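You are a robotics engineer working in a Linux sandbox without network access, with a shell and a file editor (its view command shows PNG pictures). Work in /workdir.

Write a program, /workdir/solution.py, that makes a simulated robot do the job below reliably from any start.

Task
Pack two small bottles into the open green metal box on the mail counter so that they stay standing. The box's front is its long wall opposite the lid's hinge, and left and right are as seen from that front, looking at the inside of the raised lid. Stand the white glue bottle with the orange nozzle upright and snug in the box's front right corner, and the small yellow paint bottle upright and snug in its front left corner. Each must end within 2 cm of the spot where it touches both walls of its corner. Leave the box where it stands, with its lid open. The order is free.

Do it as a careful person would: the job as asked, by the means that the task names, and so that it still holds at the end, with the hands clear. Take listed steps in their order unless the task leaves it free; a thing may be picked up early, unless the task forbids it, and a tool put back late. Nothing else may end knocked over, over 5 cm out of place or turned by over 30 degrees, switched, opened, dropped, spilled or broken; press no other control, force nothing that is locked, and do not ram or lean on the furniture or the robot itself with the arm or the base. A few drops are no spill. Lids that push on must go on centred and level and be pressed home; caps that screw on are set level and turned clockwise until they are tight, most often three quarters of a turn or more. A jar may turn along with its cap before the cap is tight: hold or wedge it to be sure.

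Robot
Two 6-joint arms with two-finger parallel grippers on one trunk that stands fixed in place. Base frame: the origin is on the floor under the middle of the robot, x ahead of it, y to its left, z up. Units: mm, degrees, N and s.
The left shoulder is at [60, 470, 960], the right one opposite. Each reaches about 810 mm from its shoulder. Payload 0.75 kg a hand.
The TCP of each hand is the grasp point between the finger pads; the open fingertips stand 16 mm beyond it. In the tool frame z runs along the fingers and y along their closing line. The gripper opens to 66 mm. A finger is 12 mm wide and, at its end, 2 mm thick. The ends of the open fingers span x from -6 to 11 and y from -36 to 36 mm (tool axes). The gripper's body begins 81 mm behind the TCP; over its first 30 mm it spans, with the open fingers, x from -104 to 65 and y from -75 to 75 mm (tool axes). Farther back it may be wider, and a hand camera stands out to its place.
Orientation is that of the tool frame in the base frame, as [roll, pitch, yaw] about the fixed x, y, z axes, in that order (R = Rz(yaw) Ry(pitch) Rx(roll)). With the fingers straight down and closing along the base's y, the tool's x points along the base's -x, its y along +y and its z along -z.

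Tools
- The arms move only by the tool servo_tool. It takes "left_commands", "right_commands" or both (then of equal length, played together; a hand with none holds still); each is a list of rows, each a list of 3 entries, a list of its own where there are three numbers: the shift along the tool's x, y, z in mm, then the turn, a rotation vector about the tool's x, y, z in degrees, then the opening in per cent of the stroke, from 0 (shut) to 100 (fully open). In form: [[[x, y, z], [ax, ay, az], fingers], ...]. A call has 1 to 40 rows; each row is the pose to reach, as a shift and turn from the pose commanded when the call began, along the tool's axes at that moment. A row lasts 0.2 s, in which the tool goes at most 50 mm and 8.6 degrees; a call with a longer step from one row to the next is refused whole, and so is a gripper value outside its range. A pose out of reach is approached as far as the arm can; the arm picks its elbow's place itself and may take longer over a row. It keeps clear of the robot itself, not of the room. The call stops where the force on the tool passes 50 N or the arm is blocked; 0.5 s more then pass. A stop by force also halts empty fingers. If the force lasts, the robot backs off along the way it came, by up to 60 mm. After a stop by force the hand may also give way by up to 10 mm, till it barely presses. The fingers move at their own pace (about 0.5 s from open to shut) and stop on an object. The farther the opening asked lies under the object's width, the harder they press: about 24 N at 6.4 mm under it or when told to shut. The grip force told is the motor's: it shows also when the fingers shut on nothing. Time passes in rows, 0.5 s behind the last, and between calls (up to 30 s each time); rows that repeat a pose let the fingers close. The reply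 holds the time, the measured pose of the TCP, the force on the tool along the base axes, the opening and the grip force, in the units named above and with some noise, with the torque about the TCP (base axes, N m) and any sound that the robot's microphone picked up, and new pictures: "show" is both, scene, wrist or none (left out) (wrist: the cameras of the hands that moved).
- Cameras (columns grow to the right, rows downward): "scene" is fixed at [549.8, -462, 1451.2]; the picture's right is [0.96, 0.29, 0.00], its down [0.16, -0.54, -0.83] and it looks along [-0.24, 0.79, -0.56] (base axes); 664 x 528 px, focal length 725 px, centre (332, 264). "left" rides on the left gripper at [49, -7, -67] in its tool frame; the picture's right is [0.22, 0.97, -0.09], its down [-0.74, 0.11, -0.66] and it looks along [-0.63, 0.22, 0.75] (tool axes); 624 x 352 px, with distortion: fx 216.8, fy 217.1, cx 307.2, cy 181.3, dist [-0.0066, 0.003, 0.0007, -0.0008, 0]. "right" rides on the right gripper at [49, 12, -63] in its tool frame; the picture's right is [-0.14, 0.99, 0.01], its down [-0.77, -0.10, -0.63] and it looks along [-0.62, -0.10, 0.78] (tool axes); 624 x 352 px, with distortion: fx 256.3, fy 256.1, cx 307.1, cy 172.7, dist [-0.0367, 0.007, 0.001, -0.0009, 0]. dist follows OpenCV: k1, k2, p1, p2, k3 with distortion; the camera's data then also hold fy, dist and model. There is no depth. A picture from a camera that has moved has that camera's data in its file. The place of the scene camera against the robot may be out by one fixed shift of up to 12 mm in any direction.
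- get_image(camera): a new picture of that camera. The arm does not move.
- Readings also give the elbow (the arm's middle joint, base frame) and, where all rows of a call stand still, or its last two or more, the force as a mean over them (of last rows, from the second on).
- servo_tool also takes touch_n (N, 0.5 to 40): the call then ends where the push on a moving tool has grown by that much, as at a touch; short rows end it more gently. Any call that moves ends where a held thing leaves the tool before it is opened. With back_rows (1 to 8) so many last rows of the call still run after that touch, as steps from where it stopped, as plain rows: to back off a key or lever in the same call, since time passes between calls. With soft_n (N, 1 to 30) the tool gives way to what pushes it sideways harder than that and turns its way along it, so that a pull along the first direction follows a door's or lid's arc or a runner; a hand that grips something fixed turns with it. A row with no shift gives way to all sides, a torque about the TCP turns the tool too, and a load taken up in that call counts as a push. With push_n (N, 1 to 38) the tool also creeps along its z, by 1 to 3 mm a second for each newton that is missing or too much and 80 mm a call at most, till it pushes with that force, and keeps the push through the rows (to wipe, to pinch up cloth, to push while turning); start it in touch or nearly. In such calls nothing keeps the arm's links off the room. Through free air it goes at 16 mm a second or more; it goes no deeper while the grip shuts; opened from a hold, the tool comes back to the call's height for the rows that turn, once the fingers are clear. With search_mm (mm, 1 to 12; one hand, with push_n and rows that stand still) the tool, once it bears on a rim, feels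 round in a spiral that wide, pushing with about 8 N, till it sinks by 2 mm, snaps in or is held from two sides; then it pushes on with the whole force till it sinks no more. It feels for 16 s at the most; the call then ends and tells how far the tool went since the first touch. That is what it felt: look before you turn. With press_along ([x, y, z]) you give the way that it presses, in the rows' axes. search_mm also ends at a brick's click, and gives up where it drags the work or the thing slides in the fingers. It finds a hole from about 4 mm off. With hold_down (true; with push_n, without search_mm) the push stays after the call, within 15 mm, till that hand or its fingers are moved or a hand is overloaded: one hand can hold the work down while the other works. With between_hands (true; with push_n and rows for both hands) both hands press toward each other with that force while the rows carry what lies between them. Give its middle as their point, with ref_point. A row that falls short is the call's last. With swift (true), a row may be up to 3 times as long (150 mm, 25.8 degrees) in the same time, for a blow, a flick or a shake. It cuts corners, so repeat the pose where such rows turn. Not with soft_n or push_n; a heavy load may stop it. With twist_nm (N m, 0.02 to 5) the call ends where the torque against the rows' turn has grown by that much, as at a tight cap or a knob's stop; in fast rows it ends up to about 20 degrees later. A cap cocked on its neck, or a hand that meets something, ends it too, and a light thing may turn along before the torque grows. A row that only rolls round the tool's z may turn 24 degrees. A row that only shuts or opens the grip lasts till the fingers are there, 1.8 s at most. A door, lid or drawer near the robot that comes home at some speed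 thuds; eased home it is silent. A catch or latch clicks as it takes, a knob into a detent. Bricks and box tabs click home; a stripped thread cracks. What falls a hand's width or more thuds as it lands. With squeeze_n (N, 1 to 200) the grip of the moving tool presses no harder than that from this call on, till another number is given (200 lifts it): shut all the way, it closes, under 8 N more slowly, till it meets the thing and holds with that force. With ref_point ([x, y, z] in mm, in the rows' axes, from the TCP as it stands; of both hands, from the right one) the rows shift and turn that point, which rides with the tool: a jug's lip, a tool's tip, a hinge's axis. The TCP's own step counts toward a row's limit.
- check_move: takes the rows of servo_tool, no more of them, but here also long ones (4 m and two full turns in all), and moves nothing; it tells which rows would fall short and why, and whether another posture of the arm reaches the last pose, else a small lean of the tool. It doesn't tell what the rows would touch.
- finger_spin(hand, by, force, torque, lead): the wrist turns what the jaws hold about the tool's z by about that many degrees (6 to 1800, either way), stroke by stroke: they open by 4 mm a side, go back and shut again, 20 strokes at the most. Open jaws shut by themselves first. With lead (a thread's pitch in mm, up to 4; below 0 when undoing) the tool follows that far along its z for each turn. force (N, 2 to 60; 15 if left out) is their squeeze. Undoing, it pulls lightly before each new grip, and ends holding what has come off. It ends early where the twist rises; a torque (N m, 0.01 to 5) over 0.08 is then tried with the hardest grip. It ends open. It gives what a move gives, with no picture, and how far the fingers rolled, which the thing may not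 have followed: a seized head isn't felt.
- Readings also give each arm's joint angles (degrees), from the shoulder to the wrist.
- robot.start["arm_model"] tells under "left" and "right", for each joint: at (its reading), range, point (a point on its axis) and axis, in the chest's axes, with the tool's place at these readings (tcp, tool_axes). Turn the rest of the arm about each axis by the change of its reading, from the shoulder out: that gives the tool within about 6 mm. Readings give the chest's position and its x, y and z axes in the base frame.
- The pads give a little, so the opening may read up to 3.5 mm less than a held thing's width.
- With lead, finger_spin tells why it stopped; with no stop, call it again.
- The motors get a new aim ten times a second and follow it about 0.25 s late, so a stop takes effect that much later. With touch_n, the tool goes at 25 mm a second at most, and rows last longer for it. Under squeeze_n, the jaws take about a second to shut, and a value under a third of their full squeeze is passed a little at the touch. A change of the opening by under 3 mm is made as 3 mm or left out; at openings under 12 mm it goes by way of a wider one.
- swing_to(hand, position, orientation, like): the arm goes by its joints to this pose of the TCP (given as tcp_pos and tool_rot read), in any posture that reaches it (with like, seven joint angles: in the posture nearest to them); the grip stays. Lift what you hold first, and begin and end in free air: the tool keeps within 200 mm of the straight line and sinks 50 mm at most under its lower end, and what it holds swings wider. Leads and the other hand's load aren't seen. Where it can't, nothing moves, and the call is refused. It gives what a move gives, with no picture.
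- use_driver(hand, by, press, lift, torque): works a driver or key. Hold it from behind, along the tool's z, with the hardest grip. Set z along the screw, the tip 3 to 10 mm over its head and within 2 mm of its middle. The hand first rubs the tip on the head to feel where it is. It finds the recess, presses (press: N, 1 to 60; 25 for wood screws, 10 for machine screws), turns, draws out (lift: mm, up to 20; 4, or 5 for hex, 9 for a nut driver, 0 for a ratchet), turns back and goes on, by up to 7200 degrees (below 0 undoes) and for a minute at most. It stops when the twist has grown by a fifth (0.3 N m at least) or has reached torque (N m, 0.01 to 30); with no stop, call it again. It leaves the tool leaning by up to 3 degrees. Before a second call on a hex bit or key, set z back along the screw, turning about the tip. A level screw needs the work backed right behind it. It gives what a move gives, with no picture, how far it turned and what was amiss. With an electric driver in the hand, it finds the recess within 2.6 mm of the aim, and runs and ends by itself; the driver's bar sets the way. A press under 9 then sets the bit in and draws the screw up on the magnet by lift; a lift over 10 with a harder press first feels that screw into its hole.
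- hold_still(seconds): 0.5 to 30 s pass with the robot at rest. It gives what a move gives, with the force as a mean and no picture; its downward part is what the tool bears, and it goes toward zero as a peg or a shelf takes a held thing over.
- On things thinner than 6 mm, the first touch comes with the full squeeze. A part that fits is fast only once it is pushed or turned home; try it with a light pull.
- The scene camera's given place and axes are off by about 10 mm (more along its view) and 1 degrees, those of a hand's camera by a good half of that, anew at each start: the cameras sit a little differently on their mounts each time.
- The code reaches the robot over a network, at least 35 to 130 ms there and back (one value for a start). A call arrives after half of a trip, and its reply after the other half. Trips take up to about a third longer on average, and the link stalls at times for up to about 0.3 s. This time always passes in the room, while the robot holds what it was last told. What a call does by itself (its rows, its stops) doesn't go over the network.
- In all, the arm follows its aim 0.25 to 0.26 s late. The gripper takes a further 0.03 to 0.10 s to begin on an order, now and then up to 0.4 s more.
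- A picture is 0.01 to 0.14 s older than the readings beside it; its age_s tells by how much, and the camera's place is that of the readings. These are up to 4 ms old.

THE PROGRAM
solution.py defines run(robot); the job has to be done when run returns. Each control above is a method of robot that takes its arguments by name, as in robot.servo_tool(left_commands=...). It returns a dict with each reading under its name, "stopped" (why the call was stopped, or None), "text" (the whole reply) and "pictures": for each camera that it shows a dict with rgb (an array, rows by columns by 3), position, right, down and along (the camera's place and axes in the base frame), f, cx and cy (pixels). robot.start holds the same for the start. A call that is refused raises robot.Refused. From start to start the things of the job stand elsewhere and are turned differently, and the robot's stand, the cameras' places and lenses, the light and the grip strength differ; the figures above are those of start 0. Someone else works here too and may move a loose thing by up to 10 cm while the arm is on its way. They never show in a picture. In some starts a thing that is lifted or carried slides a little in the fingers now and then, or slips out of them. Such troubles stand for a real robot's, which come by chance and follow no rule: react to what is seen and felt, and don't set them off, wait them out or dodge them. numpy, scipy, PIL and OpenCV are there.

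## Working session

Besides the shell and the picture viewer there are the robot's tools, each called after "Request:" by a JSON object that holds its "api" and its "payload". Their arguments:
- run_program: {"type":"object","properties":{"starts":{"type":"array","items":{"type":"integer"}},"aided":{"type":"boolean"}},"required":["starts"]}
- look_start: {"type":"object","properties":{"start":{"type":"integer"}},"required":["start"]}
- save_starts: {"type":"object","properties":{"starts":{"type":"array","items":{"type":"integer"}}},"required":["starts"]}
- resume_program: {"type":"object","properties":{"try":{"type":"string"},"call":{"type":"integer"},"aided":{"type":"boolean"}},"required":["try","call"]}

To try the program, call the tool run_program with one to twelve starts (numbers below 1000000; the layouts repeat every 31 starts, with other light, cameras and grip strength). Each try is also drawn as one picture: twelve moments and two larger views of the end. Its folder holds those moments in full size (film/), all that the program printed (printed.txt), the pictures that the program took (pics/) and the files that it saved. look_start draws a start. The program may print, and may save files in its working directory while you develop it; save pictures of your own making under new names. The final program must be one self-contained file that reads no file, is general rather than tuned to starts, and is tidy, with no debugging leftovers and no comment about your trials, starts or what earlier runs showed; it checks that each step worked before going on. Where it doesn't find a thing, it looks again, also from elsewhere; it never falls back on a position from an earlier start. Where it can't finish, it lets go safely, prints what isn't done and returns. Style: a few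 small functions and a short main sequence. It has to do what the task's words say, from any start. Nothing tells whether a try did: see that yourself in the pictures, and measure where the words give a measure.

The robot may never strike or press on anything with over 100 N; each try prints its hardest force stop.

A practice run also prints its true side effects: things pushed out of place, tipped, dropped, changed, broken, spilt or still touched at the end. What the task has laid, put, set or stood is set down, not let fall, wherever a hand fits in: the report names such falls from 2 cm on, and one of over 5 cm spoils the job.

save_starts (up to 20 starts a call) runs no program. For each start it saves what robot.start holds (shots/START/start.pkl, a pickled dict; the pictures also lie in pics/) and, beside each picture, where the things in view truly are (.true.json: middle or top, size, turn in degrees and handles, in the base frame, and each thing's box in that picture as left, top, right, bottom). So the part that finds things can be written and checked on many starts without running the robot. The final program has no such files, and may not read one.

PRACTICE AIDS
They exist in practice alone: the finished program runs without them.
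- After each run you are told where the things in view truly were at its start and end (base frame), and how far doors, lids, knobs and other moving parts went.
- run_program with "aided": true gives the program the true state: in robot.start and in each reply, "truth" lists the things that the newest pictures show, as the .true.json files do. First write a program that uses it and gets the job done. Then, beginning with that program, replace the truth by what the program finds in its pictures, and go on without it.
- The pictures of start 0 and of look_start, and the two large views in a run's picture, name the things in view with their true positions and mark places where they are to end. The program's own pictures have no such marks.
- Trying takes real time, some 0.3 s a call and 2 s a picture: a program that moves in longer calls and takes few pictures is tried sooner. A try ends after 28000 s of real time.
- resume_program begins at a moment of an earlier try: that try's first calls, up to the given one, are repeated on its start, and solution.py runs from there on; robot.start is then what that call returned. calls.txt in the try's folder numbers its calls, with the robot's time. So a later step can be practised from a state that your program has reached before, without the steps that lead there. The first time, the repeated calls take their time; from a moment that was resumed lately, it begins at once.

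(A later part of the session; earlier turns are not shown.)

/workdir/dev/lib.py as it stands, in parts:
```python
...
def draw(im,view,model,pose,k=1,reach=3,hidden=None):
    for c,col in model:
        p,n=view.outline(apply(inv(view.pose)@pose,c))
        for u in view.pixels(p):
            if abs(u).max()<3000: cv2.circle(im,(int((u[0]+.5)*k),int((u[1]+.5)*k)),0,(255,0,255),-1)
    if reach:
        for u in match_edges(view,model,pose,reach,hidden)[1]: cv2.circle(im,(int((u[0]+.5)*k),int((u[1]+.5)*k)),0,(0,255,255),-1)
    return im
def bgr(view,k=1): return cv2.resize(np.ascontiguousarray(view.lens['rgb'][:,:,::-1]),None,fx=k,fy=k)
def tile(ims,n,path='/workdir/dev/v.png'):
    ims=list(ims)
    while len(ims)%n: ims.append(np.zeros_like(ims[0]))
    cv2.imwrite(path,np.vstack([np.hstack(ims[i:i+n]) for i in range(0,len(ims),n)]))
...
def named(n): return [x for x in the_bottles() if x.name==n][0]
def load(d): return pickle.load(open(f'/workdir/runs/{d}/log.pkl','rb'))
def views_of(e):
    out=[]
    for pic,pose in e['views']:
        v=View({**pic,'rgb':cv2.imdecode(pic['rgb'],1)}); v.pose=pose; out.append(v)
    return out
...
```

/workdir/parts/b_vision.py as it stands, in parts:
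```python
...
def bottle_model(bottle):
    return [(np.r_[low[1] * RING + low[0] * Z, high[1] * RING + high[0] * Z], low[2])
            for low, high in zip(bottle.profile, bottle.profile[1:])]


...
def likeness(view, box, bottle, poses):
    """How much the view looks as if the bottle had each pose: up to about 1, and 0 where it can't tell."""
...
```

View /workdir/runs/020_start140/film.png

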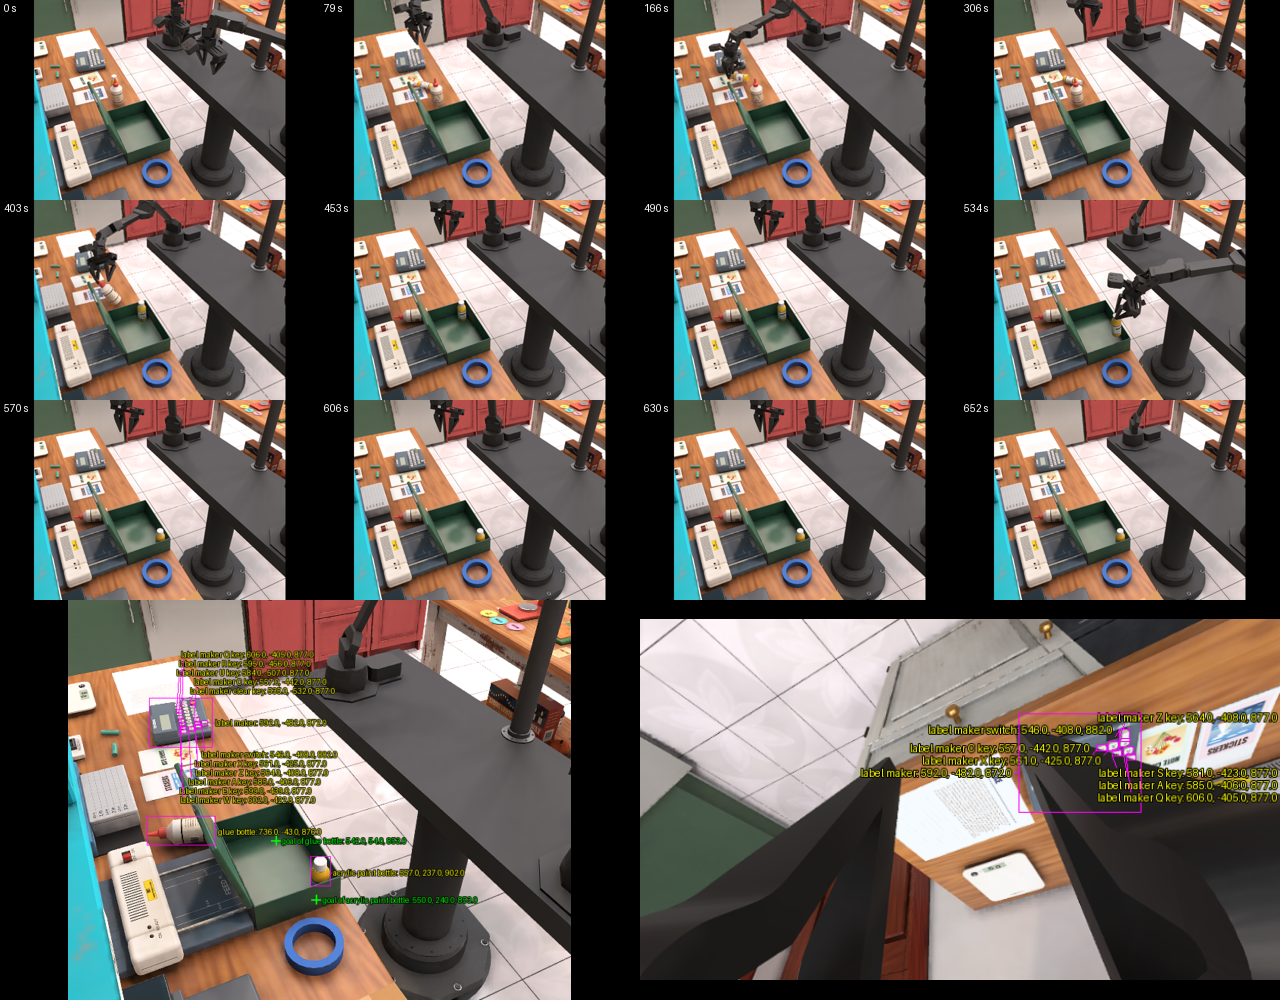

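```bash
cd /workdir && sed -n '1,/ c31 PLAN/p' runs/020_start140/out.txt | cut -c1-120; echo; sed -n '/ c62 PLAN/,/ c152 PLAN/p' runs/020_start140/out.txt | grep -v "see glue\|miss" | cut -c1-150
```

```text
  11.0 c8 align left [1.4 -0.5 0.8 -2.9 -0.9 4.7] box [604 136 846] [-6.2] n253 fingers75
  11.0 c8    see paint NONE 0.00 1
  11.0 c8    see glue  [8 -235 1] L0 1.83 1 err[-2 -5 1]tilt0
  11.0 c10    see paint NONE 0.00 2
  11.0 c10    see glue  [9 -233 1] L0 1.88 2 err[-2 -4 2]tilt0
  16.5 c14    see paint NONE 0.00 2
  16.5 c14    see glue  [9 -235 1] L1 1.81 2 err[-2 -5 1]tilt0
  20.2 c18    see paint NONE 0.00 2
  20.2 c18    see glue  [9 -232 2] L1 3.08 2 err[-1 -2 3]tilt0
  24.5 c22    see paint NONE 0.00 2
  24.5 c22    see glue  [9 -232 3] L0 1.88 2 err[-1 -2 3]tilt0
  32.1 c27 align right [0.9 -1.4 2.8 -0.4 -1.7 1.0] box [604 136 846] [-6.2] n274 fingers80
  35.9 c31    see paint [-6 -308 2] L1 1.51 2 err[-1 -1 2]tilt0
  35.9 c31    see glue  [9 -231 3] L1 3.77 2 err[-1 -1 3]tilt0
  35.9 c31 miss paint bottle 411.9
  35.9 c31 PLAN paint bottle right pad[0 0 90] tilt40 to [-51 -175 0]

  83.2 c62 PLAN paint bottle right pad[0 0 90] tilt100 to [15 -420 17]
  95.8 c67    see paint NONE 0.54 2
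  95.8 c68    see paint [-3 -323 30] L87 0.39 1 err[-4 6 13]tilt86
 100.6 c70    see paint [-4 -322 30] L87 0.53 1 err[-4 6 14]tilt86
 104.8 c74    see paint [-3 -322 30] L86 0.38 1 err[-4 7 14]tilt86
 109.9 c78   fingers 0 gap 23.2 at [63 -380 36] q [23 -33 44 -9 61 76]
 113.6 c79 STOP stopped in row 13 (right hand): the held thing left the tool; the commanded pose is now the measured one
 113.6 c79 MISHAP in pick_up stopped in row 13 (right hand): the held thing left the tool; the commanded pose is now the measured one
 116.3 c81   fingers 44 gap 44.2 at [60 -383 129] q [23 -38 36 -9 72 74]
 118.9 c84    see paint [21 -358 19] L90 0.73 2 err[0 2 0]tilt94
 124.7 c88    see paint [24 -360 20] L91 1.70 2 err[-0 -3 1]tilt94
 124.7 c88 PLAN paint bottle right pad[0 0 90] tilt105 to [15 -420 17]
 139.6 c94    see paint [21 -360 21] L91 0.74 2 err[1 1 1]tilt94
 139.6 c95    see paint [21 -356 25] L91 0.31 1 err[-0 4 6]tilt94
 145.4 c98    see paint NONE 0.29 1
 150.1 c102    see paint NONE 0.18 1
 156.7 c107   fingers 0 gap 23.3 at [95 -410 28] q [19 -30 40 -6 59 64]
 160.5 c108     step 12.0 [-1 -3 -33] F [2 0 -8]
 160.5 c108 MISHAP in pick_up the right hand does not get where it should
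 171.1 c118   lower /[14,-362,101] 15.8/6N[10,-364,87] 9.1/6N[11,-365,78] 8.0/2N[11,-365,70] 9.0/2N[9,-366,61] 7.3/6N[8,-366,54] 6.4/3N[10,-366,47] 9.
 173.8 c120   fingers 47 gap 46.3 at [84 -419 30] q [19 -32 43 -7 61 65]
 176.5 c121     step 14 [-7 -7 -29] F [17 5 -3]
 176.5 c123    see paint [-1 -376 20] L88 1.06 2 err[-0 3 5]tilt89
 182.0 c124     step 30 [-7 -0 24] F [-4 -2 -8]
 183.7 c127    see paint [-0 -380 18] L87 2.32 2 err[-2 -4 4]tilt89
 183.7 c127 PLAN paint bottle right pad[0 0 90] tilt60 to [-51 -86 2]
 197.8 c133    see paint [-0 -380 19] L90 0.83 2 err[-2 -4 2]tilt89
 197.8 c134    see paint NONE 0.14 1
 197.8 c134 MISHAP in pick_up the paint bottle is not where it was
 197.8 c136    see paint [-0 -380 18] L90 0.78 2 err[-2 -4 2]tilt89
 207.8 c140    see paint [-0 -379 19] L89 2.21 2 err[-1 -3 3]tilt89
 207.8 c140 PLAN paint bottle right pad[0 0 90] tilt90 to [15 -420 17]
 221.4 c145    see paint [-0 -380 18] L89 0.86 2 err[-2 -5 2]tilt89
 221.4 c146    see paint NONE 0.26 1
 221.4 c146 MISHAP in pick_up the paint bottle is not where it was
 221.4 c148    see paint [-0 -380 18] L89 0.87 2 err[-2 -5 2]tilt89
 231.4 c152    see paint [-0 -380 18] L89 2.22 2 err[-2 -4 2]tilt89
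 231.4 c152 PLAN paint bottle right pad[0 0 56] tilt105 to [15 -420 17]
```

```bash
cd /workdir/dev; python3 - <<'E'
from lib import *
ims=[]
for e in load('020_start140'):
    if e['n'] in (95,134,146) and e['name'][0]=='p':
        v=views_of(e)[-1]; b=named(e['name']); p=e['pose'] if e['pose'] is not None else e['before']
        im=draw(bgr(v),v,bottle_model(b),p,1,0)
        m=np.uint8(255*np.dstack([v.colours['white'],v.colours['yellow'],v.colours['dark']]))
        ims+=[im[::-1,::-1],m[::-1,::-1]]
        print(e['n'],likeness(v,e['box'],b,p[None]))
tile(ims,2)
E
```

```text
95 [0.2]
134 [-0.1]
146 [0.]
```

View /workdir/dev/v.png

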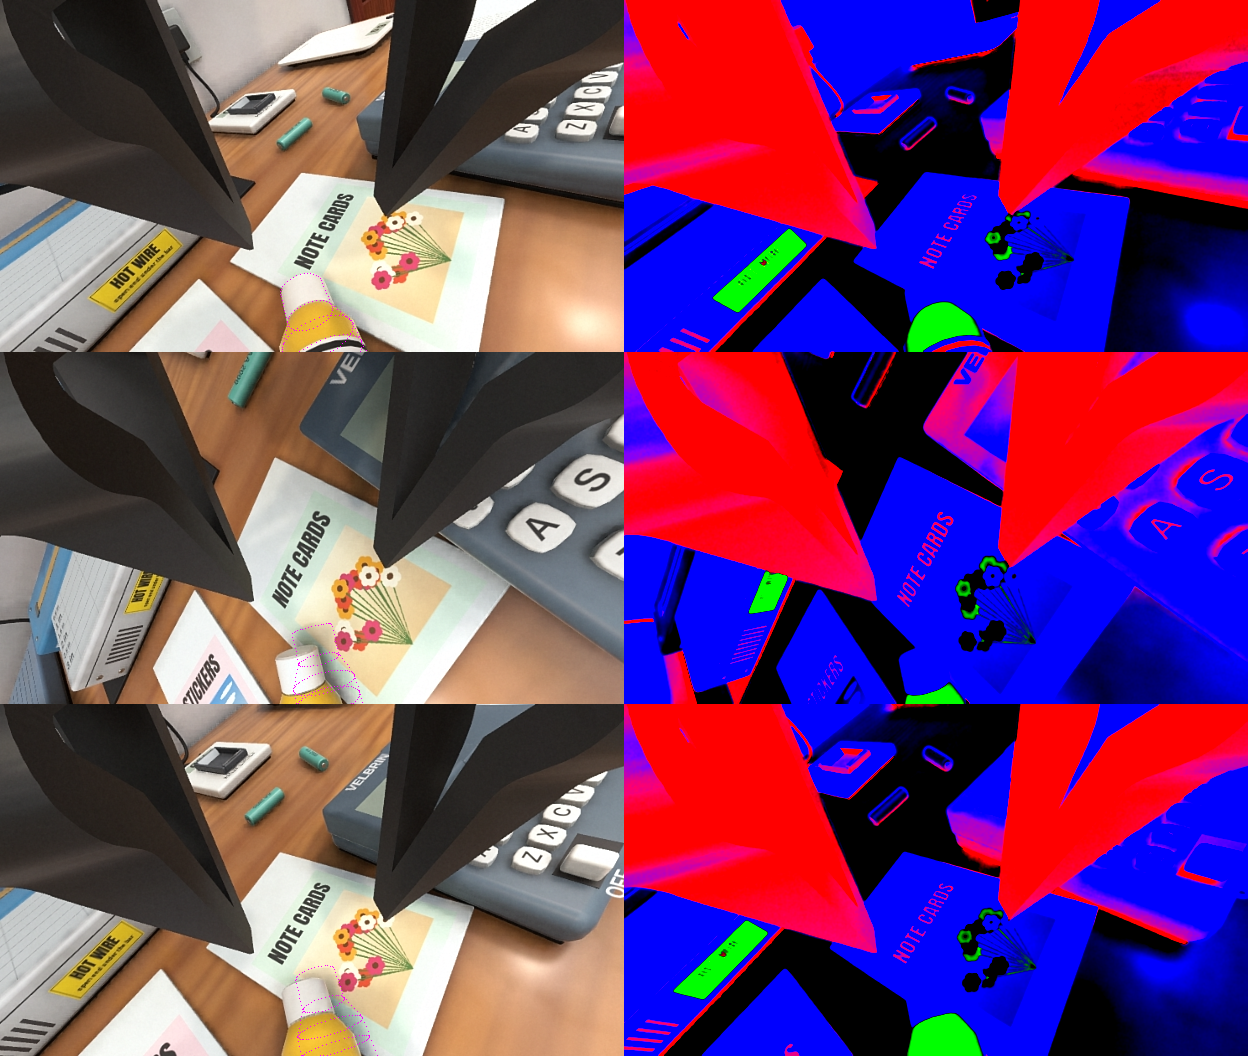

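```bash
cd /workdir && cat build.sh && cat parts/e_main.py
```

```text
#!/bin/bash
# build.sh [dev]
cd /workdir; cat parts/*.py > solution.py
for f in "$@"; do cat dev/$f.py >> solution.py; done
python3 -m py_compile solution.py && wc -l solution.py
# ---------------------------------------------------------------- looking

WITHIN_REACH = np.array([550.0, 0.0, 860.0])    # where the search begins: ahead, at about a counter's height


class Job:
    """The robot, the arm that is at work, and what is known of the things."""

    def __init__(self, robot):
        self.robot = robot
        self.arms = {hand: Arm(robot, hand) for hand in SHOULDER}
        self.arm = self.arms["left"]
        self.bottles = the_bottles()
        self.box = None
        self.scene_pose = None

    def others(self, bottle):
        return [other for other in self.bottles if other is not bottle and other.pose is not None]

    def view(self, camera):
        return View(self.robot.get_image(camera=camera)["pictures"][camera])


def box_from_afar(view):
    return find_box(view, box_guesses(view, WITHIN_REACH[2]), [20, 20, 20, 1, 1, 6])


def scene_view(job):
    """A new view from the fixed camera; its first sight of the box sets it right, and later ones follow the box."""
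    view = job.view("scene")
    if job.scene_pose is None:
        seen = box_from_afar(view)
        if seen is not None:
            job.scene_pose = view.pose = job.box @ inv(seen) @ view.pose
        return view
    view.pose = job.scene_pose
    in_place, _ = refine([view], BOX_MODEL, job.box, np.zeros(6), [3])
    guesses = [job.box, *box_guesses(view, place(job.box)[2])[:4]]
    moved = find_box(view, guesses, [20, 20, 0, 0, 0, 6], enough=1.2 * in_place + 50)
    if moved is not None:
        job.box = moved
    return view


def hand_view(job, load=None):
    """A new view from the working hand; what it shows of the box tells where the hand truly is."""
    arm, view = job.arm, job.view(job.arm.hand)
    tool, joints = arm.pose(), arm.joints() + arm.offset
    view.pose = tool @ arm.mount
    view.cover(fingers_model(arm.read("finger_gap"), 70), tool)
    if load:
        view.cover(bottle_model(load), load.pose)

    def box_for(change):
        return tool @ inv(tool_for(arm.hand, joints + change)) @ job.box

    merit, change = fit([view], BOX_MODEL, box_for, [0.4, 0.5, 0.8, 0.8, 0.8, 0.8], (10, 7, 5, 3, 3))
    if merit > 45:
        arm.offset += change
    view.pose, view.clear[:] = arm.pose() @ arm.mount, 1
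    return view


def inspect_box(job, targets):
    """Look at the box from above, finding the camera's seat on the way; returns the box as the hand sees it."""
    arm = job.arm
    for target in targets:
        go_high(arm, viewpoint(arm, target))
        view, gap = job.view(arm.hand), arm.read("finger_gap")
        tool = find_tool(view, arm.pose(), gap)
        if tool is None:
            continue
        mount = inv(tool) @ view.pose
        view.cover(fingers_model(gap, 70), tool)
        view.pose = arm.pose() @ mount
        box = find_box(view, box_guesses(view, target[2]), [20, 20, 20, 4, 4, 6], enough=110)
        if box is not None:
            arm.mount = mount
            return box
    raise Mishap(f"the {arm.hand} hand's camera does not find the box")


def align_arm(job, seen):
    """Work out the joints' errors from where the hand saw the box."""
    arm = job.arm
    arm.offset = joints_for(arm.hand, job.box @ inv(seen) @ arm.pose()) - arm.joints()


def round_about(point):
    return [point + step * Y for step in (0, -120, 120, -300, 300)]


def settled(bottle, pose):
    """The pose of a free bottle, with a slight seeming lean taken out."""
    if lean(pose) > UPRIGHT:
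        return pose
    return shift(place(pose @ shift(bottle.mark * Z)) - bottle.mark * Z)


def note_bottles(job, views, enough=0.45):
    """Search the views for both bottles; returns those that show."""
    found = []
    for bottle in job.bottles:
        poses = poses_on_counter(views, job.box, bottle)
        pose = find_bottle(views, job.box, bottle, poses, [10, 10, 1.5, 2, 2, 10], enough)
        if pose is not None:
            bottle.pose = settled(bottle, pose)
            found.append(bottle)
    return found


def survey(job):
    """Measure the box, its turn by the fixed camera and its place by the left hand's, and note the bottles."""
    for arm in job.arms.values():
        park(arm)
    scene = job.view("scene")
    from_afar = box_from_afar(scene)
    seen = inspect_box(job, round_about(WITHIN_REACH if from_afar is None else place(from_afar)))
    tool, yaw = job.arm.pose(), rotation_vector(seen if from_afar is None else from_afar)[2]
    job.box = shift(place(tool)) @ turn(Z, yaw) @ shift(-place(inv(seen) @ tool))
    if from_afar is not None:
        job.scene_pose = scene.pose = job.box @ inv(from_afar) @ scene.pose
    align_arm(job, seen)
    note_bottles(job, [scene])


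def locate(job, bottle, doubtful):
    """Find the bottle, if need be from above and from several places; returns the views that show it."""
    views = [scene_view(job), hand_view(job)]
    if bottle in note_bottles(job, views, enough=0.65) and lean(bottle.pose) < UPRIGHT and not doubtful:
        return views
    targets = round_about(place(job.box))[:4]
    if bottle.pose is not None:
        targets.insert(0, np.r_[place(bottle.pose @ shift(60 * Z))[:2], place(job.box)[2]])
    for target in targets:
        use(job, job.arms["left" if target[1] > 0 else "right"])
        go_high(job.arm, viewpoint(job.arm, target))
        views = [scene_view(job), hand_view(job)]
        if bottle in note_bottles(job, views):
            return views
    raise Mishap(f"the {bottle.name} is nowhere to be seen")


def check_unmoved(job):
    """Look at the things again, since one may have been moved while the hand was on its way."""
    expected = {bottle: place(bottle.pose) for bottle in job.bottles if bottle.pose is not None}
    note_bottles(job, [scene_view(job), hand_view(job)], enough=0.65)
    for bottle, point in expected.items():
        if norm(place(bottle.pose) - point) > 25:
            raise Mishap(f"the {bottle.name} has been moved")


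def look_closely(job, bottle):
    """Measure the bottle before the fingers; returns whether enough of it shows for that."""
    pose = find_bottle([hand_view(job)], job.box, bottle, poses_near(bottle), [8, 8, 5, 3, 3, 6], enough=0.3)
    if pose is not None:
        bottle.pose = settled(bottle, pose)
    return pose is not None


def check_hold(job, bottle):
    """Measure how the bottle sits in the fingers, in which it may have slid or swung."""
    arm = job.arm
    bottle.pose = arm.pose() @ inv(arm.hold)
    if not arm.holds():
        raise Mishap(f"the {bottle.name} has left the fingers")
    view = hand_view(job, load=bottle)
    bottle.pose = arm.pose() @ inv(arm.hold)
    poses = poses_in_fingers(bottle, arm.pose() @ shift(PAD))
    pose = find_bottle([view], job.box, bottle, poses, [5, 5, 5, 4, 4, 4], enough=0.3)
    if pose is not None:
        arm.hold = inv(pose) @ arm.pose()


# ---------------------------------------------------------------- handling

def go_high(arm, goal):
    """Go to a pose above the things: first straight up, then across."""
    arm.step(raised(arm.hand, arm.pose(), place(goal)[2] - 40), pace=30)
    arm.swing(goal)


def park(arm):
    point = SHOULDER[arm.hand] * [1, 1.15, 1] + [200, 0, 180]
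    if norm(place(arm.pose()) - point) > 30:
        go_high(arm, shift(point) @ pointing(heading_to(arm.hand, point), 5))


def use(job, arm):
    """Put that arm to work, with the other out of its way."""
    if job.arm is not arm:
        park(job.arm)
        job.arm = arm
    if arm.mount is None:
        align_arm(job, inspect_box(job, round_about(place(job.box))))


def cross_to(job, goal, spheres, pace, load=None):
    """Rise and go across till the tool is above the goal."""
    for corner in route(job, goal, spheres, load):
        job.arm.move(corner, pace, within=6)


def pick_up(job, bottle, hold):
    """Guide the fingers round the bottle by sight, pinch and lift it."""
    arm = job.arm
    arm.opening, arm.hold = opening_for(bottle, hold), None
    before = best_grasp(job, bottle, bottle.pose, hold, stay=False) @ shift(-STAND_OFF * Z)
    cross_to(job, before, hand_spheres(arm.opening), pace=30)
    arm.move(before, pace=20, within=8)
    check_unmoved(job)
    for back in (30, 0, 0):
        if not look_closely(job, bottle) and back:
            raise Mishap(f"the {bottle.name} is not where it was")
        goal = best_grasp(job, bottle, bottle.pose, hold) @ shift(-back * Z)
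        if norm(place(goal) - place(arm.pose())) > 2:
            arm.move(goal, within=4 if back else 1.5)
    arm.set_fingers(0)
    if not 0.8 < arm.read("finger_gap") / width_at(bottle, hold) < 1.2:
        raise Mishap(f"the fingers do not sit well on the {bottle.name}")
    in_tool = inv(arm.pose()) @ bottle.pose
    arm.hold = inv(shift(-place(in_tool @ hold @ shift(PAD))[1] * Y) @ in_tool)
    arm.move(raised(arm.hand, arm.pose(), place(arm.pose())[2] + 20 + lean(bottle.pose)), within=8)
    check_hold(job, bottle)


def carry(job, bottle, spot):
    """Bring the held bottle to just above the spot, coming down well clear of the box's walls."""
    arm = job.arm
    room = np.array([HALF_DEPTH, HALF_WIDTH, np.inf]) - WALL - bottle.radius() - 18
    inside = (abs(place(spot)) < room + 20).all()
    entry = shift(inside * (np.clip(place(spot), -room, room) - place(spot))) @ spot

    def over(where, height, stay=True):
        return shift(height * Z + place(job.box @ where) - place(job.box @ spot)) \
            @ best_grasp(job, bottle, job.box @ spot, arm.hold, stay)

    for stay in (False, True):
        cross_to(job, over(entry, 20, stay), loaded_spheres(bottle, arm.hold), pace=18, load=bottle)
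        scene_view(job)
        check_hold(job, bottle)
    arm.move(over(entry, 14), within=5)
    check_hold(job, bottle)
    arm.move(over(spot, 7), pace=6)


def let_go(arm, bottle):
    """Set the bottle down if it was lifted, open the fingers and back away."""
    if arm.hold is not None:
        if arm.holds():
            with suppress(Mishap):
                arm.lower()
        bottle.slipped = not arm.holds()
    arm.set_fingers(max(arm.read("finger_gap"), 20) + 24)
    arm.step(raised(arm.hand, arm.pose() @ shift(-40 * Z), place(arm.pose())[2] + 70), pace=14)


def transfer(job, bottle, views):
    """Take the bottle to its corner, or to a spot from which the other hand or another hold can."""
    arm, hold, spots = plan_transfer(job, bottle, views)
    use(job, arm)
    try:
        bottle.failed.append((arm, hold))
        pick_up(job, bottle, hold)
        bottle.failed.clear()
        for spot in spots:
            try:
                return carry(job, bottle, spot)
            except Mishap:
                check_hold(job, bottle)
    finally:
        if arm.opening == 0:
            let_go(arm, bottle)


# ---------------------------------------------------------------- the job

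SNUG = 14.0         # a bottle that is seen nearer than this to its spot is left there
STILL_SNUG = 17.0   # the same for a later look, which is from farther away


def corner_miss(job, bottle):
    """How far the bottle stands from where it touches both walls; infinite if it doesn't stand."""
    if lean(bottle.pose) > UPRIGHT:
        return np.inf
    return norm((place(bottle.pose) - place(job.box @ corner_spot(bottle, 0)))[:2])


def pack(job, bottle):
    """Move the bottle till it has been set down, and the cameras show it snug, in its corner."""
    limit = STILL_SNUG if bottle.packed else SNUG
    doubtful = bottle.packed = False
    for tries_left in range(7, -1, -1):
        try:
            views = locate(job, bottle, doubtful)
            bottle.packed = corner_miss(job, bottle) < limit and not bottle.slipped
            if bottle.packed or not tries_left:
                return
            transfer(job, bottle, views)
            doubtful = False
        except Mishap as mishap:
            print(f"Setback with the {bottle.name}: {mishap}")
            doubtful = True


def run(robot):
    job = Job(robot)
    try:
        survey(job)
        for bottle in 2 * job.bottles:      # the second round makes sure that each still stands
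            pack(job, bottle)
        park(job.arm)
    except Mishap as mishap:
        print(f"Stopped: {mishap}")
    for bottle in job.bottles:
        if not bottle.packed:
            print(f"Not done: the {bottle.name} is not seen standing in its corner.")
```

```bash
cd /workdir && cat parts/c_arm.py parts/d_plan.py
```

```text
# ---------------------------------------------------------------- arms

SHOULDER = {"left": np.array([60.0, 470, 960]), "right": np.array([60.0, -470, 960])}
UPPER_ARM, FOREARM, HAND_LENGTH, LONGEST_SPAN = 305.9, 300.0, 199.7, 593.0
STROKE = 66.0
PLAY = np.array([0.08, 1.0, 0.45, 0.0, 0.1, 0.0])   # how far friction lets each joint trail


def wrist_from_shoulder(hand, tool):
    return place(tool) - HAND_LENGTH * tool[..., :3, 2] - SHOULDER[hand]


def joints_for(hand, tool):
    wrist = wrist_from_shoulder(hand, tool)
    span = np.clip(norm(wrist, axis=-1), 100, UPPER_ARM + FOREARM - 1)
    pan = np.degrees(np.arctan2(wrist[..., 1], wrist[..., 0]))
    rise = np.degrees(np.arcsin(unit(wrist)[..., 2])
                      + np.arccos((UPPER_ARM**2 + span**2 - FOREARM**2) / (2 * UPPER_ARM * span)))
    bend = np.degrees(np.arccos((span**2 - UPPER_ARM**2 - FOREARM**2) / (2 * UPPER_ARM * FOREARM)))
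    rest = turn(Y, rise - bend) @ turn(Z, -pan) @ tool @ turn(Y, -90)
    twist, pitch, roll = np.degrees([np.arctan2(rest[..., 1, 0], -rest[..., 2, 0]),
                                     np.arccos(np.clip(rest[..., 0, 0], -1, 1)),
                                     np.arctan2(rest[..., 0, 1], rest[..., 0, 2])])
    return np.stack([pan, -rise, bend, twist, pitch, roll], axis=-1)


def tool_for(hand, joints):
    pose = shift(SHOULDER[hand])
    for axis, length, angle in zip((Z, Y, Y, X, Y, X), (0, UPPER_ARM, FOREARM, 0, HAND_LENGTH, 0), joints.T):
        pose = pose @ turn(axis, angle) @ shift(length * X)
    return pose @ turn(Y, 90)


def pointing(heading, tilt):
    """The tool's turn with the fingers tilted from straight down toward that heading."""
    return turn(Z, heading) @ turn(Y, 180 - np.asarray(tilt))


def heading_to(hand, point):
    x, y, _ = point - SHOULDER[hand]
    return np.degrees(np.arctan2(y, x))


def line(hand, start, end, pace):
    """Tool poses along a straight line, easing in and out, at most pace apart."""
    first, last = joints_for(hand, start), joints_for(hand, end)
    angle = max(norm(last - first), norm(rotation_vector(inv(start) @ end)))
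    count = int(1.6 * max(norm(place(end) - place(start)) / pace, angle / 6)) + 2
    share = (1 - np.cos(np.linspace(0, np.pi, count + 1)[1:, None])) / 2
    path = tool_for(hand, first + share * (last - first))
    path[:, :3, 3] = place(start) + share * (place(end) - place(start))
    return path


class Arm:
    def __init__(self, robot, hand):
        self.robot, self.hand, self.reply = robot, hand, robot.start
        self.opening = STROKE
        self.lag = np.zeros(6)      # commanded less read joint angles
        self.offset = np.zeros(6)   # true less read joint angles
        self.mount = None           # where the camera truly sits on the tool
        self.hold = None            # the tool's pose in the frame of the bottle that it holds

    def read(self, name):
        return self.reply[f"{self.hand}_{name}"]

    def joints(self):
        roll, pitch, yaw = self.read("tool_rot")
        return joints_for(self.hand, shift(self.read("tcp_pos")) @ turn(Z, yaw) @ turn(Y, pitch) @ turn(X, roll))

    def pose(self):
        return tool_for(self.hand, self.joints() + self.offset)

    def holds(self):
        return self.opening == 0 and self.read("finger_gap") > 3

    def order(self, control, aim, **arguments):
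        """Call one of the robot's controls, and keep track of how far the joints trail their aim."""
        try:
            self.reply = control(**arguments)
        except self.robot.Refused as refusal:
            raise Mishap(refusal) from refusal
        self.lag = aim - self.joints()
        if self.reply["stopped"]:
            self.lag = np.zeros(6)
            raise Mishap(self.reply["stopped"])

    def swing(self, goal):
        """Go to a pose in free air by the joints, ending in the usual posture."""
        aim = joints_for(self.hand, goal) - self.offset
        tool = tool_for(self.hand, aim)
        self.order(self.robot.swing_to, aim, hand=self.hand, position=place(tool).tolist(),
                   orientation=Rotation.from_matrix(tool[:3, :3]).as_euler("xyz", degrees=True).tolist(),
                   like=list(self.robot.start[f"{self.hand}_joint angles"]))

    def command(self, aims):
        """Play rows of joint angles."""
        steps = inv(tool_for(self.hand, self.joints() + self.lag)) @ tool_for(self.hand, aims)
        rows = [[place(step).tolist(), rotation_vector(step).tolist(), 100 * self.opening / STROKE]
                for step in steps]
        self.order(self.robot.servo_tool, aims[-1], **{f"{self.hand}_commands": rows})

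    def follow(self, path):
        """Go through tool poses, leading each joint by its play."""
        for first in range(0, len(path), 40):
            aims, before, lead = [], self.joints(), self.lag
            for wanted in joints_for(self.hand, path[first:first + 40]) - self.offset:
                lead = np.clip(lead + 15 * (wanted - before), -PLAY, PLAY)
                aims.append(wanted + lead)
                before = wanted
            self.command(np.array(aims))

    def step(self, goal, pace):
        """Go straight to the goal, making up for what the joints have sagged; returns the miss."""
        self.lag = np.clip(self.lag, -PLAY, PLAY)
        self.follow(line(self.hand, self.pose(), goal, pace))
        return norm(place(self.pose()) - place(goal))

    def move(self, goal, pace=12.0, within=2.0):
        for _ in range(3):
            miss = self.step(goal, pace)
            if miss > 25:
                raise Mishap(f"the {self.hand} hand does not get where it should")
            if miss < within:
                break

    def lower(self):
        """Go down bit by bit till what the hand holds is borne."""
        start, sunk = self.pose(), 0
        for depth in range(6, 240, 6):
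            self.follow(shift(np.outer([3 - depth, -depth], Z)) @ start)
            before, sunk = sunk, (place(start) - place(self.pose()))[2]
            if not self.holds() or (sunk - before < 2 and (before > 2 or depth > 12)):
                break

    def set_fingers(self, opening):
        """Take the strain off the joints, then open or shut."""
        self.command(self.joints()[None])
        self.opening = min(opening, STROKE)
        self.command(np.tile(self.joints() + self.lag, (4, 1)))


# ---------------------------------------------------------------- planning

PAD = np.array([5.0, 0.0, 8.0])     # the middle of the finger pads in the tool's frame
SPINS = turn(Z, np.arange(-180.0, 180.0, 7.5))
STAND_OFF = 80.0                    # how far before a grip the straight approach begins
WALL_GAP = 4.0


def hand_spheres(opening):
    """Spheres (x, y, z, radius) that cover the hand, in the tool's frame."""
    finger = [(1, 2, 14, 2), (8, 2, 14, 2), (11, 4, 0, 4), (-2, 4, 0, 4), (15, 8, -18, 7),
              (-5, 8, -18, 7), (20, 12, -40, 10), (-9, 12, -40, 10), (12, 18, -62, 18)]
    spheres = [(x, side * (opening / 2 + y), z, r) for x, y, z, r in finger for side in (-1, 1)]
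    spheres += [(x, y, -98, 25) for x in (-15, 15) for y in (-58, -30, 0, 30, 58)]
    spheres += [(54, y, z, 15) for y in (-15, 15) for z in (-72, -96)]
    spheres += [(-78, 0, -108, 32), (0, 0, -140, 45), (0, 0, -195, 45)]
    return np.array(spheres, float)


def loaded_spheres(bottle, hold):
    """Spheres that cover the hand and the bottle in it, in the tool's frame."""
    spheres = [(0, 0, z, bottle.radius(z)) for z in np.linspace(bottle.radius(), bottle.height - 12, 6)]
    spheres = np.array(spheres + [(x, y, 6, 7) for x, y, _ in (bottle.radius() - 6) * RING[::2]])
    return np.r_[np.c_[apply(inv(hold), spheres[:, :3]), spheres[:, 3]], hand_spheres(width_at(bottle, hold))]


def clearance(box, bottles, tools, spheres):
    """The least room between the spheres and the counter, box and bottles, for each tool pose."""
    points = apply(tools, spheres[:, :3])
    room = np.minimum(points[..., 2] - place(box)[2], distance_to_box(box, points))
    for bottle in bottles:
        room = np.minimum(room, distance_to_bottle(bottle, points))
    return (room - spheres[:, 3]).min(axis=-1)


def strain(arm, tools):
    """How awkward tool poses are for an arm; infinite where they are out of reach or the wrist is straight."""
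    span = norm(wrist_from_shoulder(arm.hand, tools), axis=-1)
    twist, pitch, roll = np.moveaxis((joints_for(arm.hand, tools) - arm.offset)[..., 3:], -1, 0)
    cost = (np.maximum(span - 545, 0) / 14)**2 + (twist / 20)**2 + (roll / 120)**2 \
        + (np.maximum(22 - pitch, 0) / 6)**2
    reached = (span < LONGEST_SPAN) & (abs(twist) < 100) & (pitch > 8) & (pitch < 118) & (abs(roll) < 165)
    return np.where(reached, cost, np.inf)


def hold_at(height, tilt):
    """A hold: the tool's pose in the bottle's frame, here pinching at that height, tilted against the axis."""
    return shift(height * Z) @ pointing(0, tilt) @ shift(-PAD)


def width_at(bottle, hold):
    return 2 * bottle.radius(place(hold @ shift(PAD))[2])


def opening_for(bottle, hold):
    return min(width_at(bottle, hold) + 24, STROKE)


def grasp_costs(job, arm, bottle, pose, hold, stand_off, least_room=0.0):
    """For each spin of the hold round the bottle, how awkward and tight the way in is."""
    tools = pose @ SPINS @ hold
    cost = np.full(tools.shape[:-2], np.inf)
    near = norm(wrist_from_shoulder(arm.hand, tools), axis=-1) < LONGEST_SPAN
    cost[near] = (strain(arm, tools[near]) + strain(arm, tools[near] @ shift(-stand_off * Z))) / 2
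    reached = np.isfinite(cost)
    way_in = tools[reached][:, None] @ shift(np.outer(np.linspace(0, -stand_off, 7), Z))
    room = clearance(job.box, job.others(bottle), way_in, hand_spheres(opening_for(bottle, hold))).min(axis=-1)
    cost[reached] += np.where(room > least_room, (np.maximum(12 - room, 0) / 5)**2, np.inf)
    return cost


def best_grasp(job, bottle, pose, hold, stay=True):
    """The best tool pose that has the hold on the bottle in that pose; stay favours the hand's present turn.

    The hold may be tilted a little where that gains reach.
    """
    pivot, stand_off = (np.zeros(3), 0) if job.arm.holds() else (place(hold @ shift(PAD)), STAND_OFF)
    leans = np.arange(-8, 9, 2)
    holds = shift(pivot) @ turn(hold[:3, 1], leans) @ shift(-pivot) @ hold
    tools = (pose @ SPINS @ holds[:, None]).reshape(-1, 4, 4)
    cost = np.concatenate([grasp_costs(job, job.arm, bottle, pose, each, stand_off, -2) + 1.5 * abs(angle)
                           for each, angle in zip(holds, leans)])
    cost += 0.5 * stay * norm(rotation_vector(inv(job.arm.pose()) @ tools), axis=-1)
    if not np.isfinite(cost.min()):
        raise Mishap(f"there is no room or reach for the hand at the {bottle.name}")
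    return tools[cost.argmin()]


def resting_spots(job, bottle, views):
    """Free spots, in the box and on the bare counter beside it, where a bottle can wait for a new grip.

    A bottle that has fallen over may also be laid down there, turned another way.
    """
    front, side, _ = abs(place(corner_spot(bottle, 14)))
    spots = shift(np.r_[grid([-front, 0], np.linspace(-side, 40, 5), [FLOOR]),
                        grid([-front, -20, 15], -HALF_WIDTH - np.arange(55, 300, 30), [0])])
    if lean(bottle.pose) > UPRIGHT:
        lying = shift(bottle.radius() * Z) @ SPINS[::6] @ turn(Y, 90) @ shift(-bottle.height / 2 * Z)
        spots = np.r_[spots, (spots[place(spots)[:, 0] > -front][::2, None] @ lying).reshape(-1, 4, 4)]
    heights = np.linspace(5, bottle.height, 6)
    skin = apply(job.box @ spots, np.concatenate([z * Z + bottle.radius(z) * RING[::2] for z in heights]))
    shadow = skin * [1, 1, 0] + place(job.box) * Z
    bare = np.max([view.shows("wood", shadow) for view in views], axis=0).mean(axis=1) > 0.7
    free = (bare | (abs(place(spots)[:, 1]) < side + 20)) & (distance_to_box(job.box, skin).min(axis=1) > 12)
    for other in job.others(bottle):
        free &= distance_to_bottle(other, skin).min(axis=1) > 25
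    return spots[free]


def hold_cost(arm, bottle, height, tilt):
    """How little a hold is liked: for a poor view, a lesser grip, or because much the same one has failed."""
    wrist = shift(-100 * Z)
    failures = sum(other is arm and norm(place(tried @ wrist) - place(hold_at(height, tilt) @ wrist)) < 25
                   for other, tried in bottle.failed)
    return min(((tilt - 38) / 15)**2, 6) + 2 * bottle.grips.index(height) + failures**2


def plan_transfer(job, bottle, views):
    """The first leg of the easiest way to the corner: the arm, its hold, and spots to go to, the best first."""
    spots = np.r_[[corner_spot(bottle, WALL_GAP)], resting_spots(job, bottle, views)]
    ends = job.box @ spots
    starts = np.r_[[bottle.pose], ends[1:]]
    options = list(product(job.arms.values(), bottle.grips, np.arange(20, 76 + 0.8 * lean(bottle.pose), 5)))
    distance = norm(place(starts)[:, None] - place(ends), axis=-1)

    def leg_costs(arm, height, tilt):
        take, put = (grasp_costs(job, arm, bottle, poses[:, None], hold_at(height, tilt), stand_off).min(axis=-1)
                     for poses, stand_off in ((starts, STAND_OFF), (ends, 0)))
        return 8 + take[:, None] + put + distance / 200 + hold_cost(arm, bottle, height, tilt)

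    legs = np.array([leg_costs(*option) for option in options])
    onward = np.r_[0, np.full(len(spots) - 1, np.inf)]
    for _ in range(3):
        onward[1:] = (legs.min(axis=0)[1:] + onward).min(axis=1)
    total = legs[:, 0] + onward
    if not np.isfinite(total.min()):
        raise Mishap(f"no grip on the {bottle.name} is in reach")
    best = total.min(axis=1).argmin()
    arm, height, tilt = options[best]
    return arm, hold_at(height, tilt), spots[np.lexsort([distance[0], total[best]])]


def raised(hand, tool, height):
    """The tool's pose raised to that height, and tipped toward the shoulder if the arm is too short for that."""
    tool = shift(max(height - place(tool)[2], 0) * Z) @ tool
    pivot = place(tool) - 80 * Z
    tools = shift(pivot) @ turn(unit(np.cross(pivot - SHOULDER[hand], Z)), np.arange(40.0)) @ shift(-pivot) @ tool
    return tools[np.maximum(norm(wrist_from_shoulder(hand, tools), axis=-1), LONGEST_SPAN - 15).argmin()]


def route(job, goal, spheres, load=None):
    """The two upper corners of the lowest way up, across and down to the goal that keeps well clear."""
    hand, start = job.arm.hand, job.arm.pose()
    for height in min(place(start)[2], place(goal)[2]) + np.arange(0, 400, 5):
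        corners = raised(hand, start, height), raised(hand, goal, height)
        room = clearance(job.box, job.others(load), line(hand, *corners, pace=8), spheres).min()
        if room > (20 if load else 40):
            return corners
    raise Mishap("there is no clear way for the hand")


def viewpoint(arm, target):
    """A tool pose, above all that is on the counter, from which the hand's camera sees a point of it."""
    slopes = np.arange(25, 66, 2.0)
    distances = 300 / np.cos(np.radians(slopes))
    sights = shift(target) @ pointing(heading_to(arm.hand, target), slopes) @ shift(np.outer(-distances, Z))
    tools = sights @ turn(Y, 20)
    return tools[(strain(arm, tools) + slopes / 10).argmin()]
```

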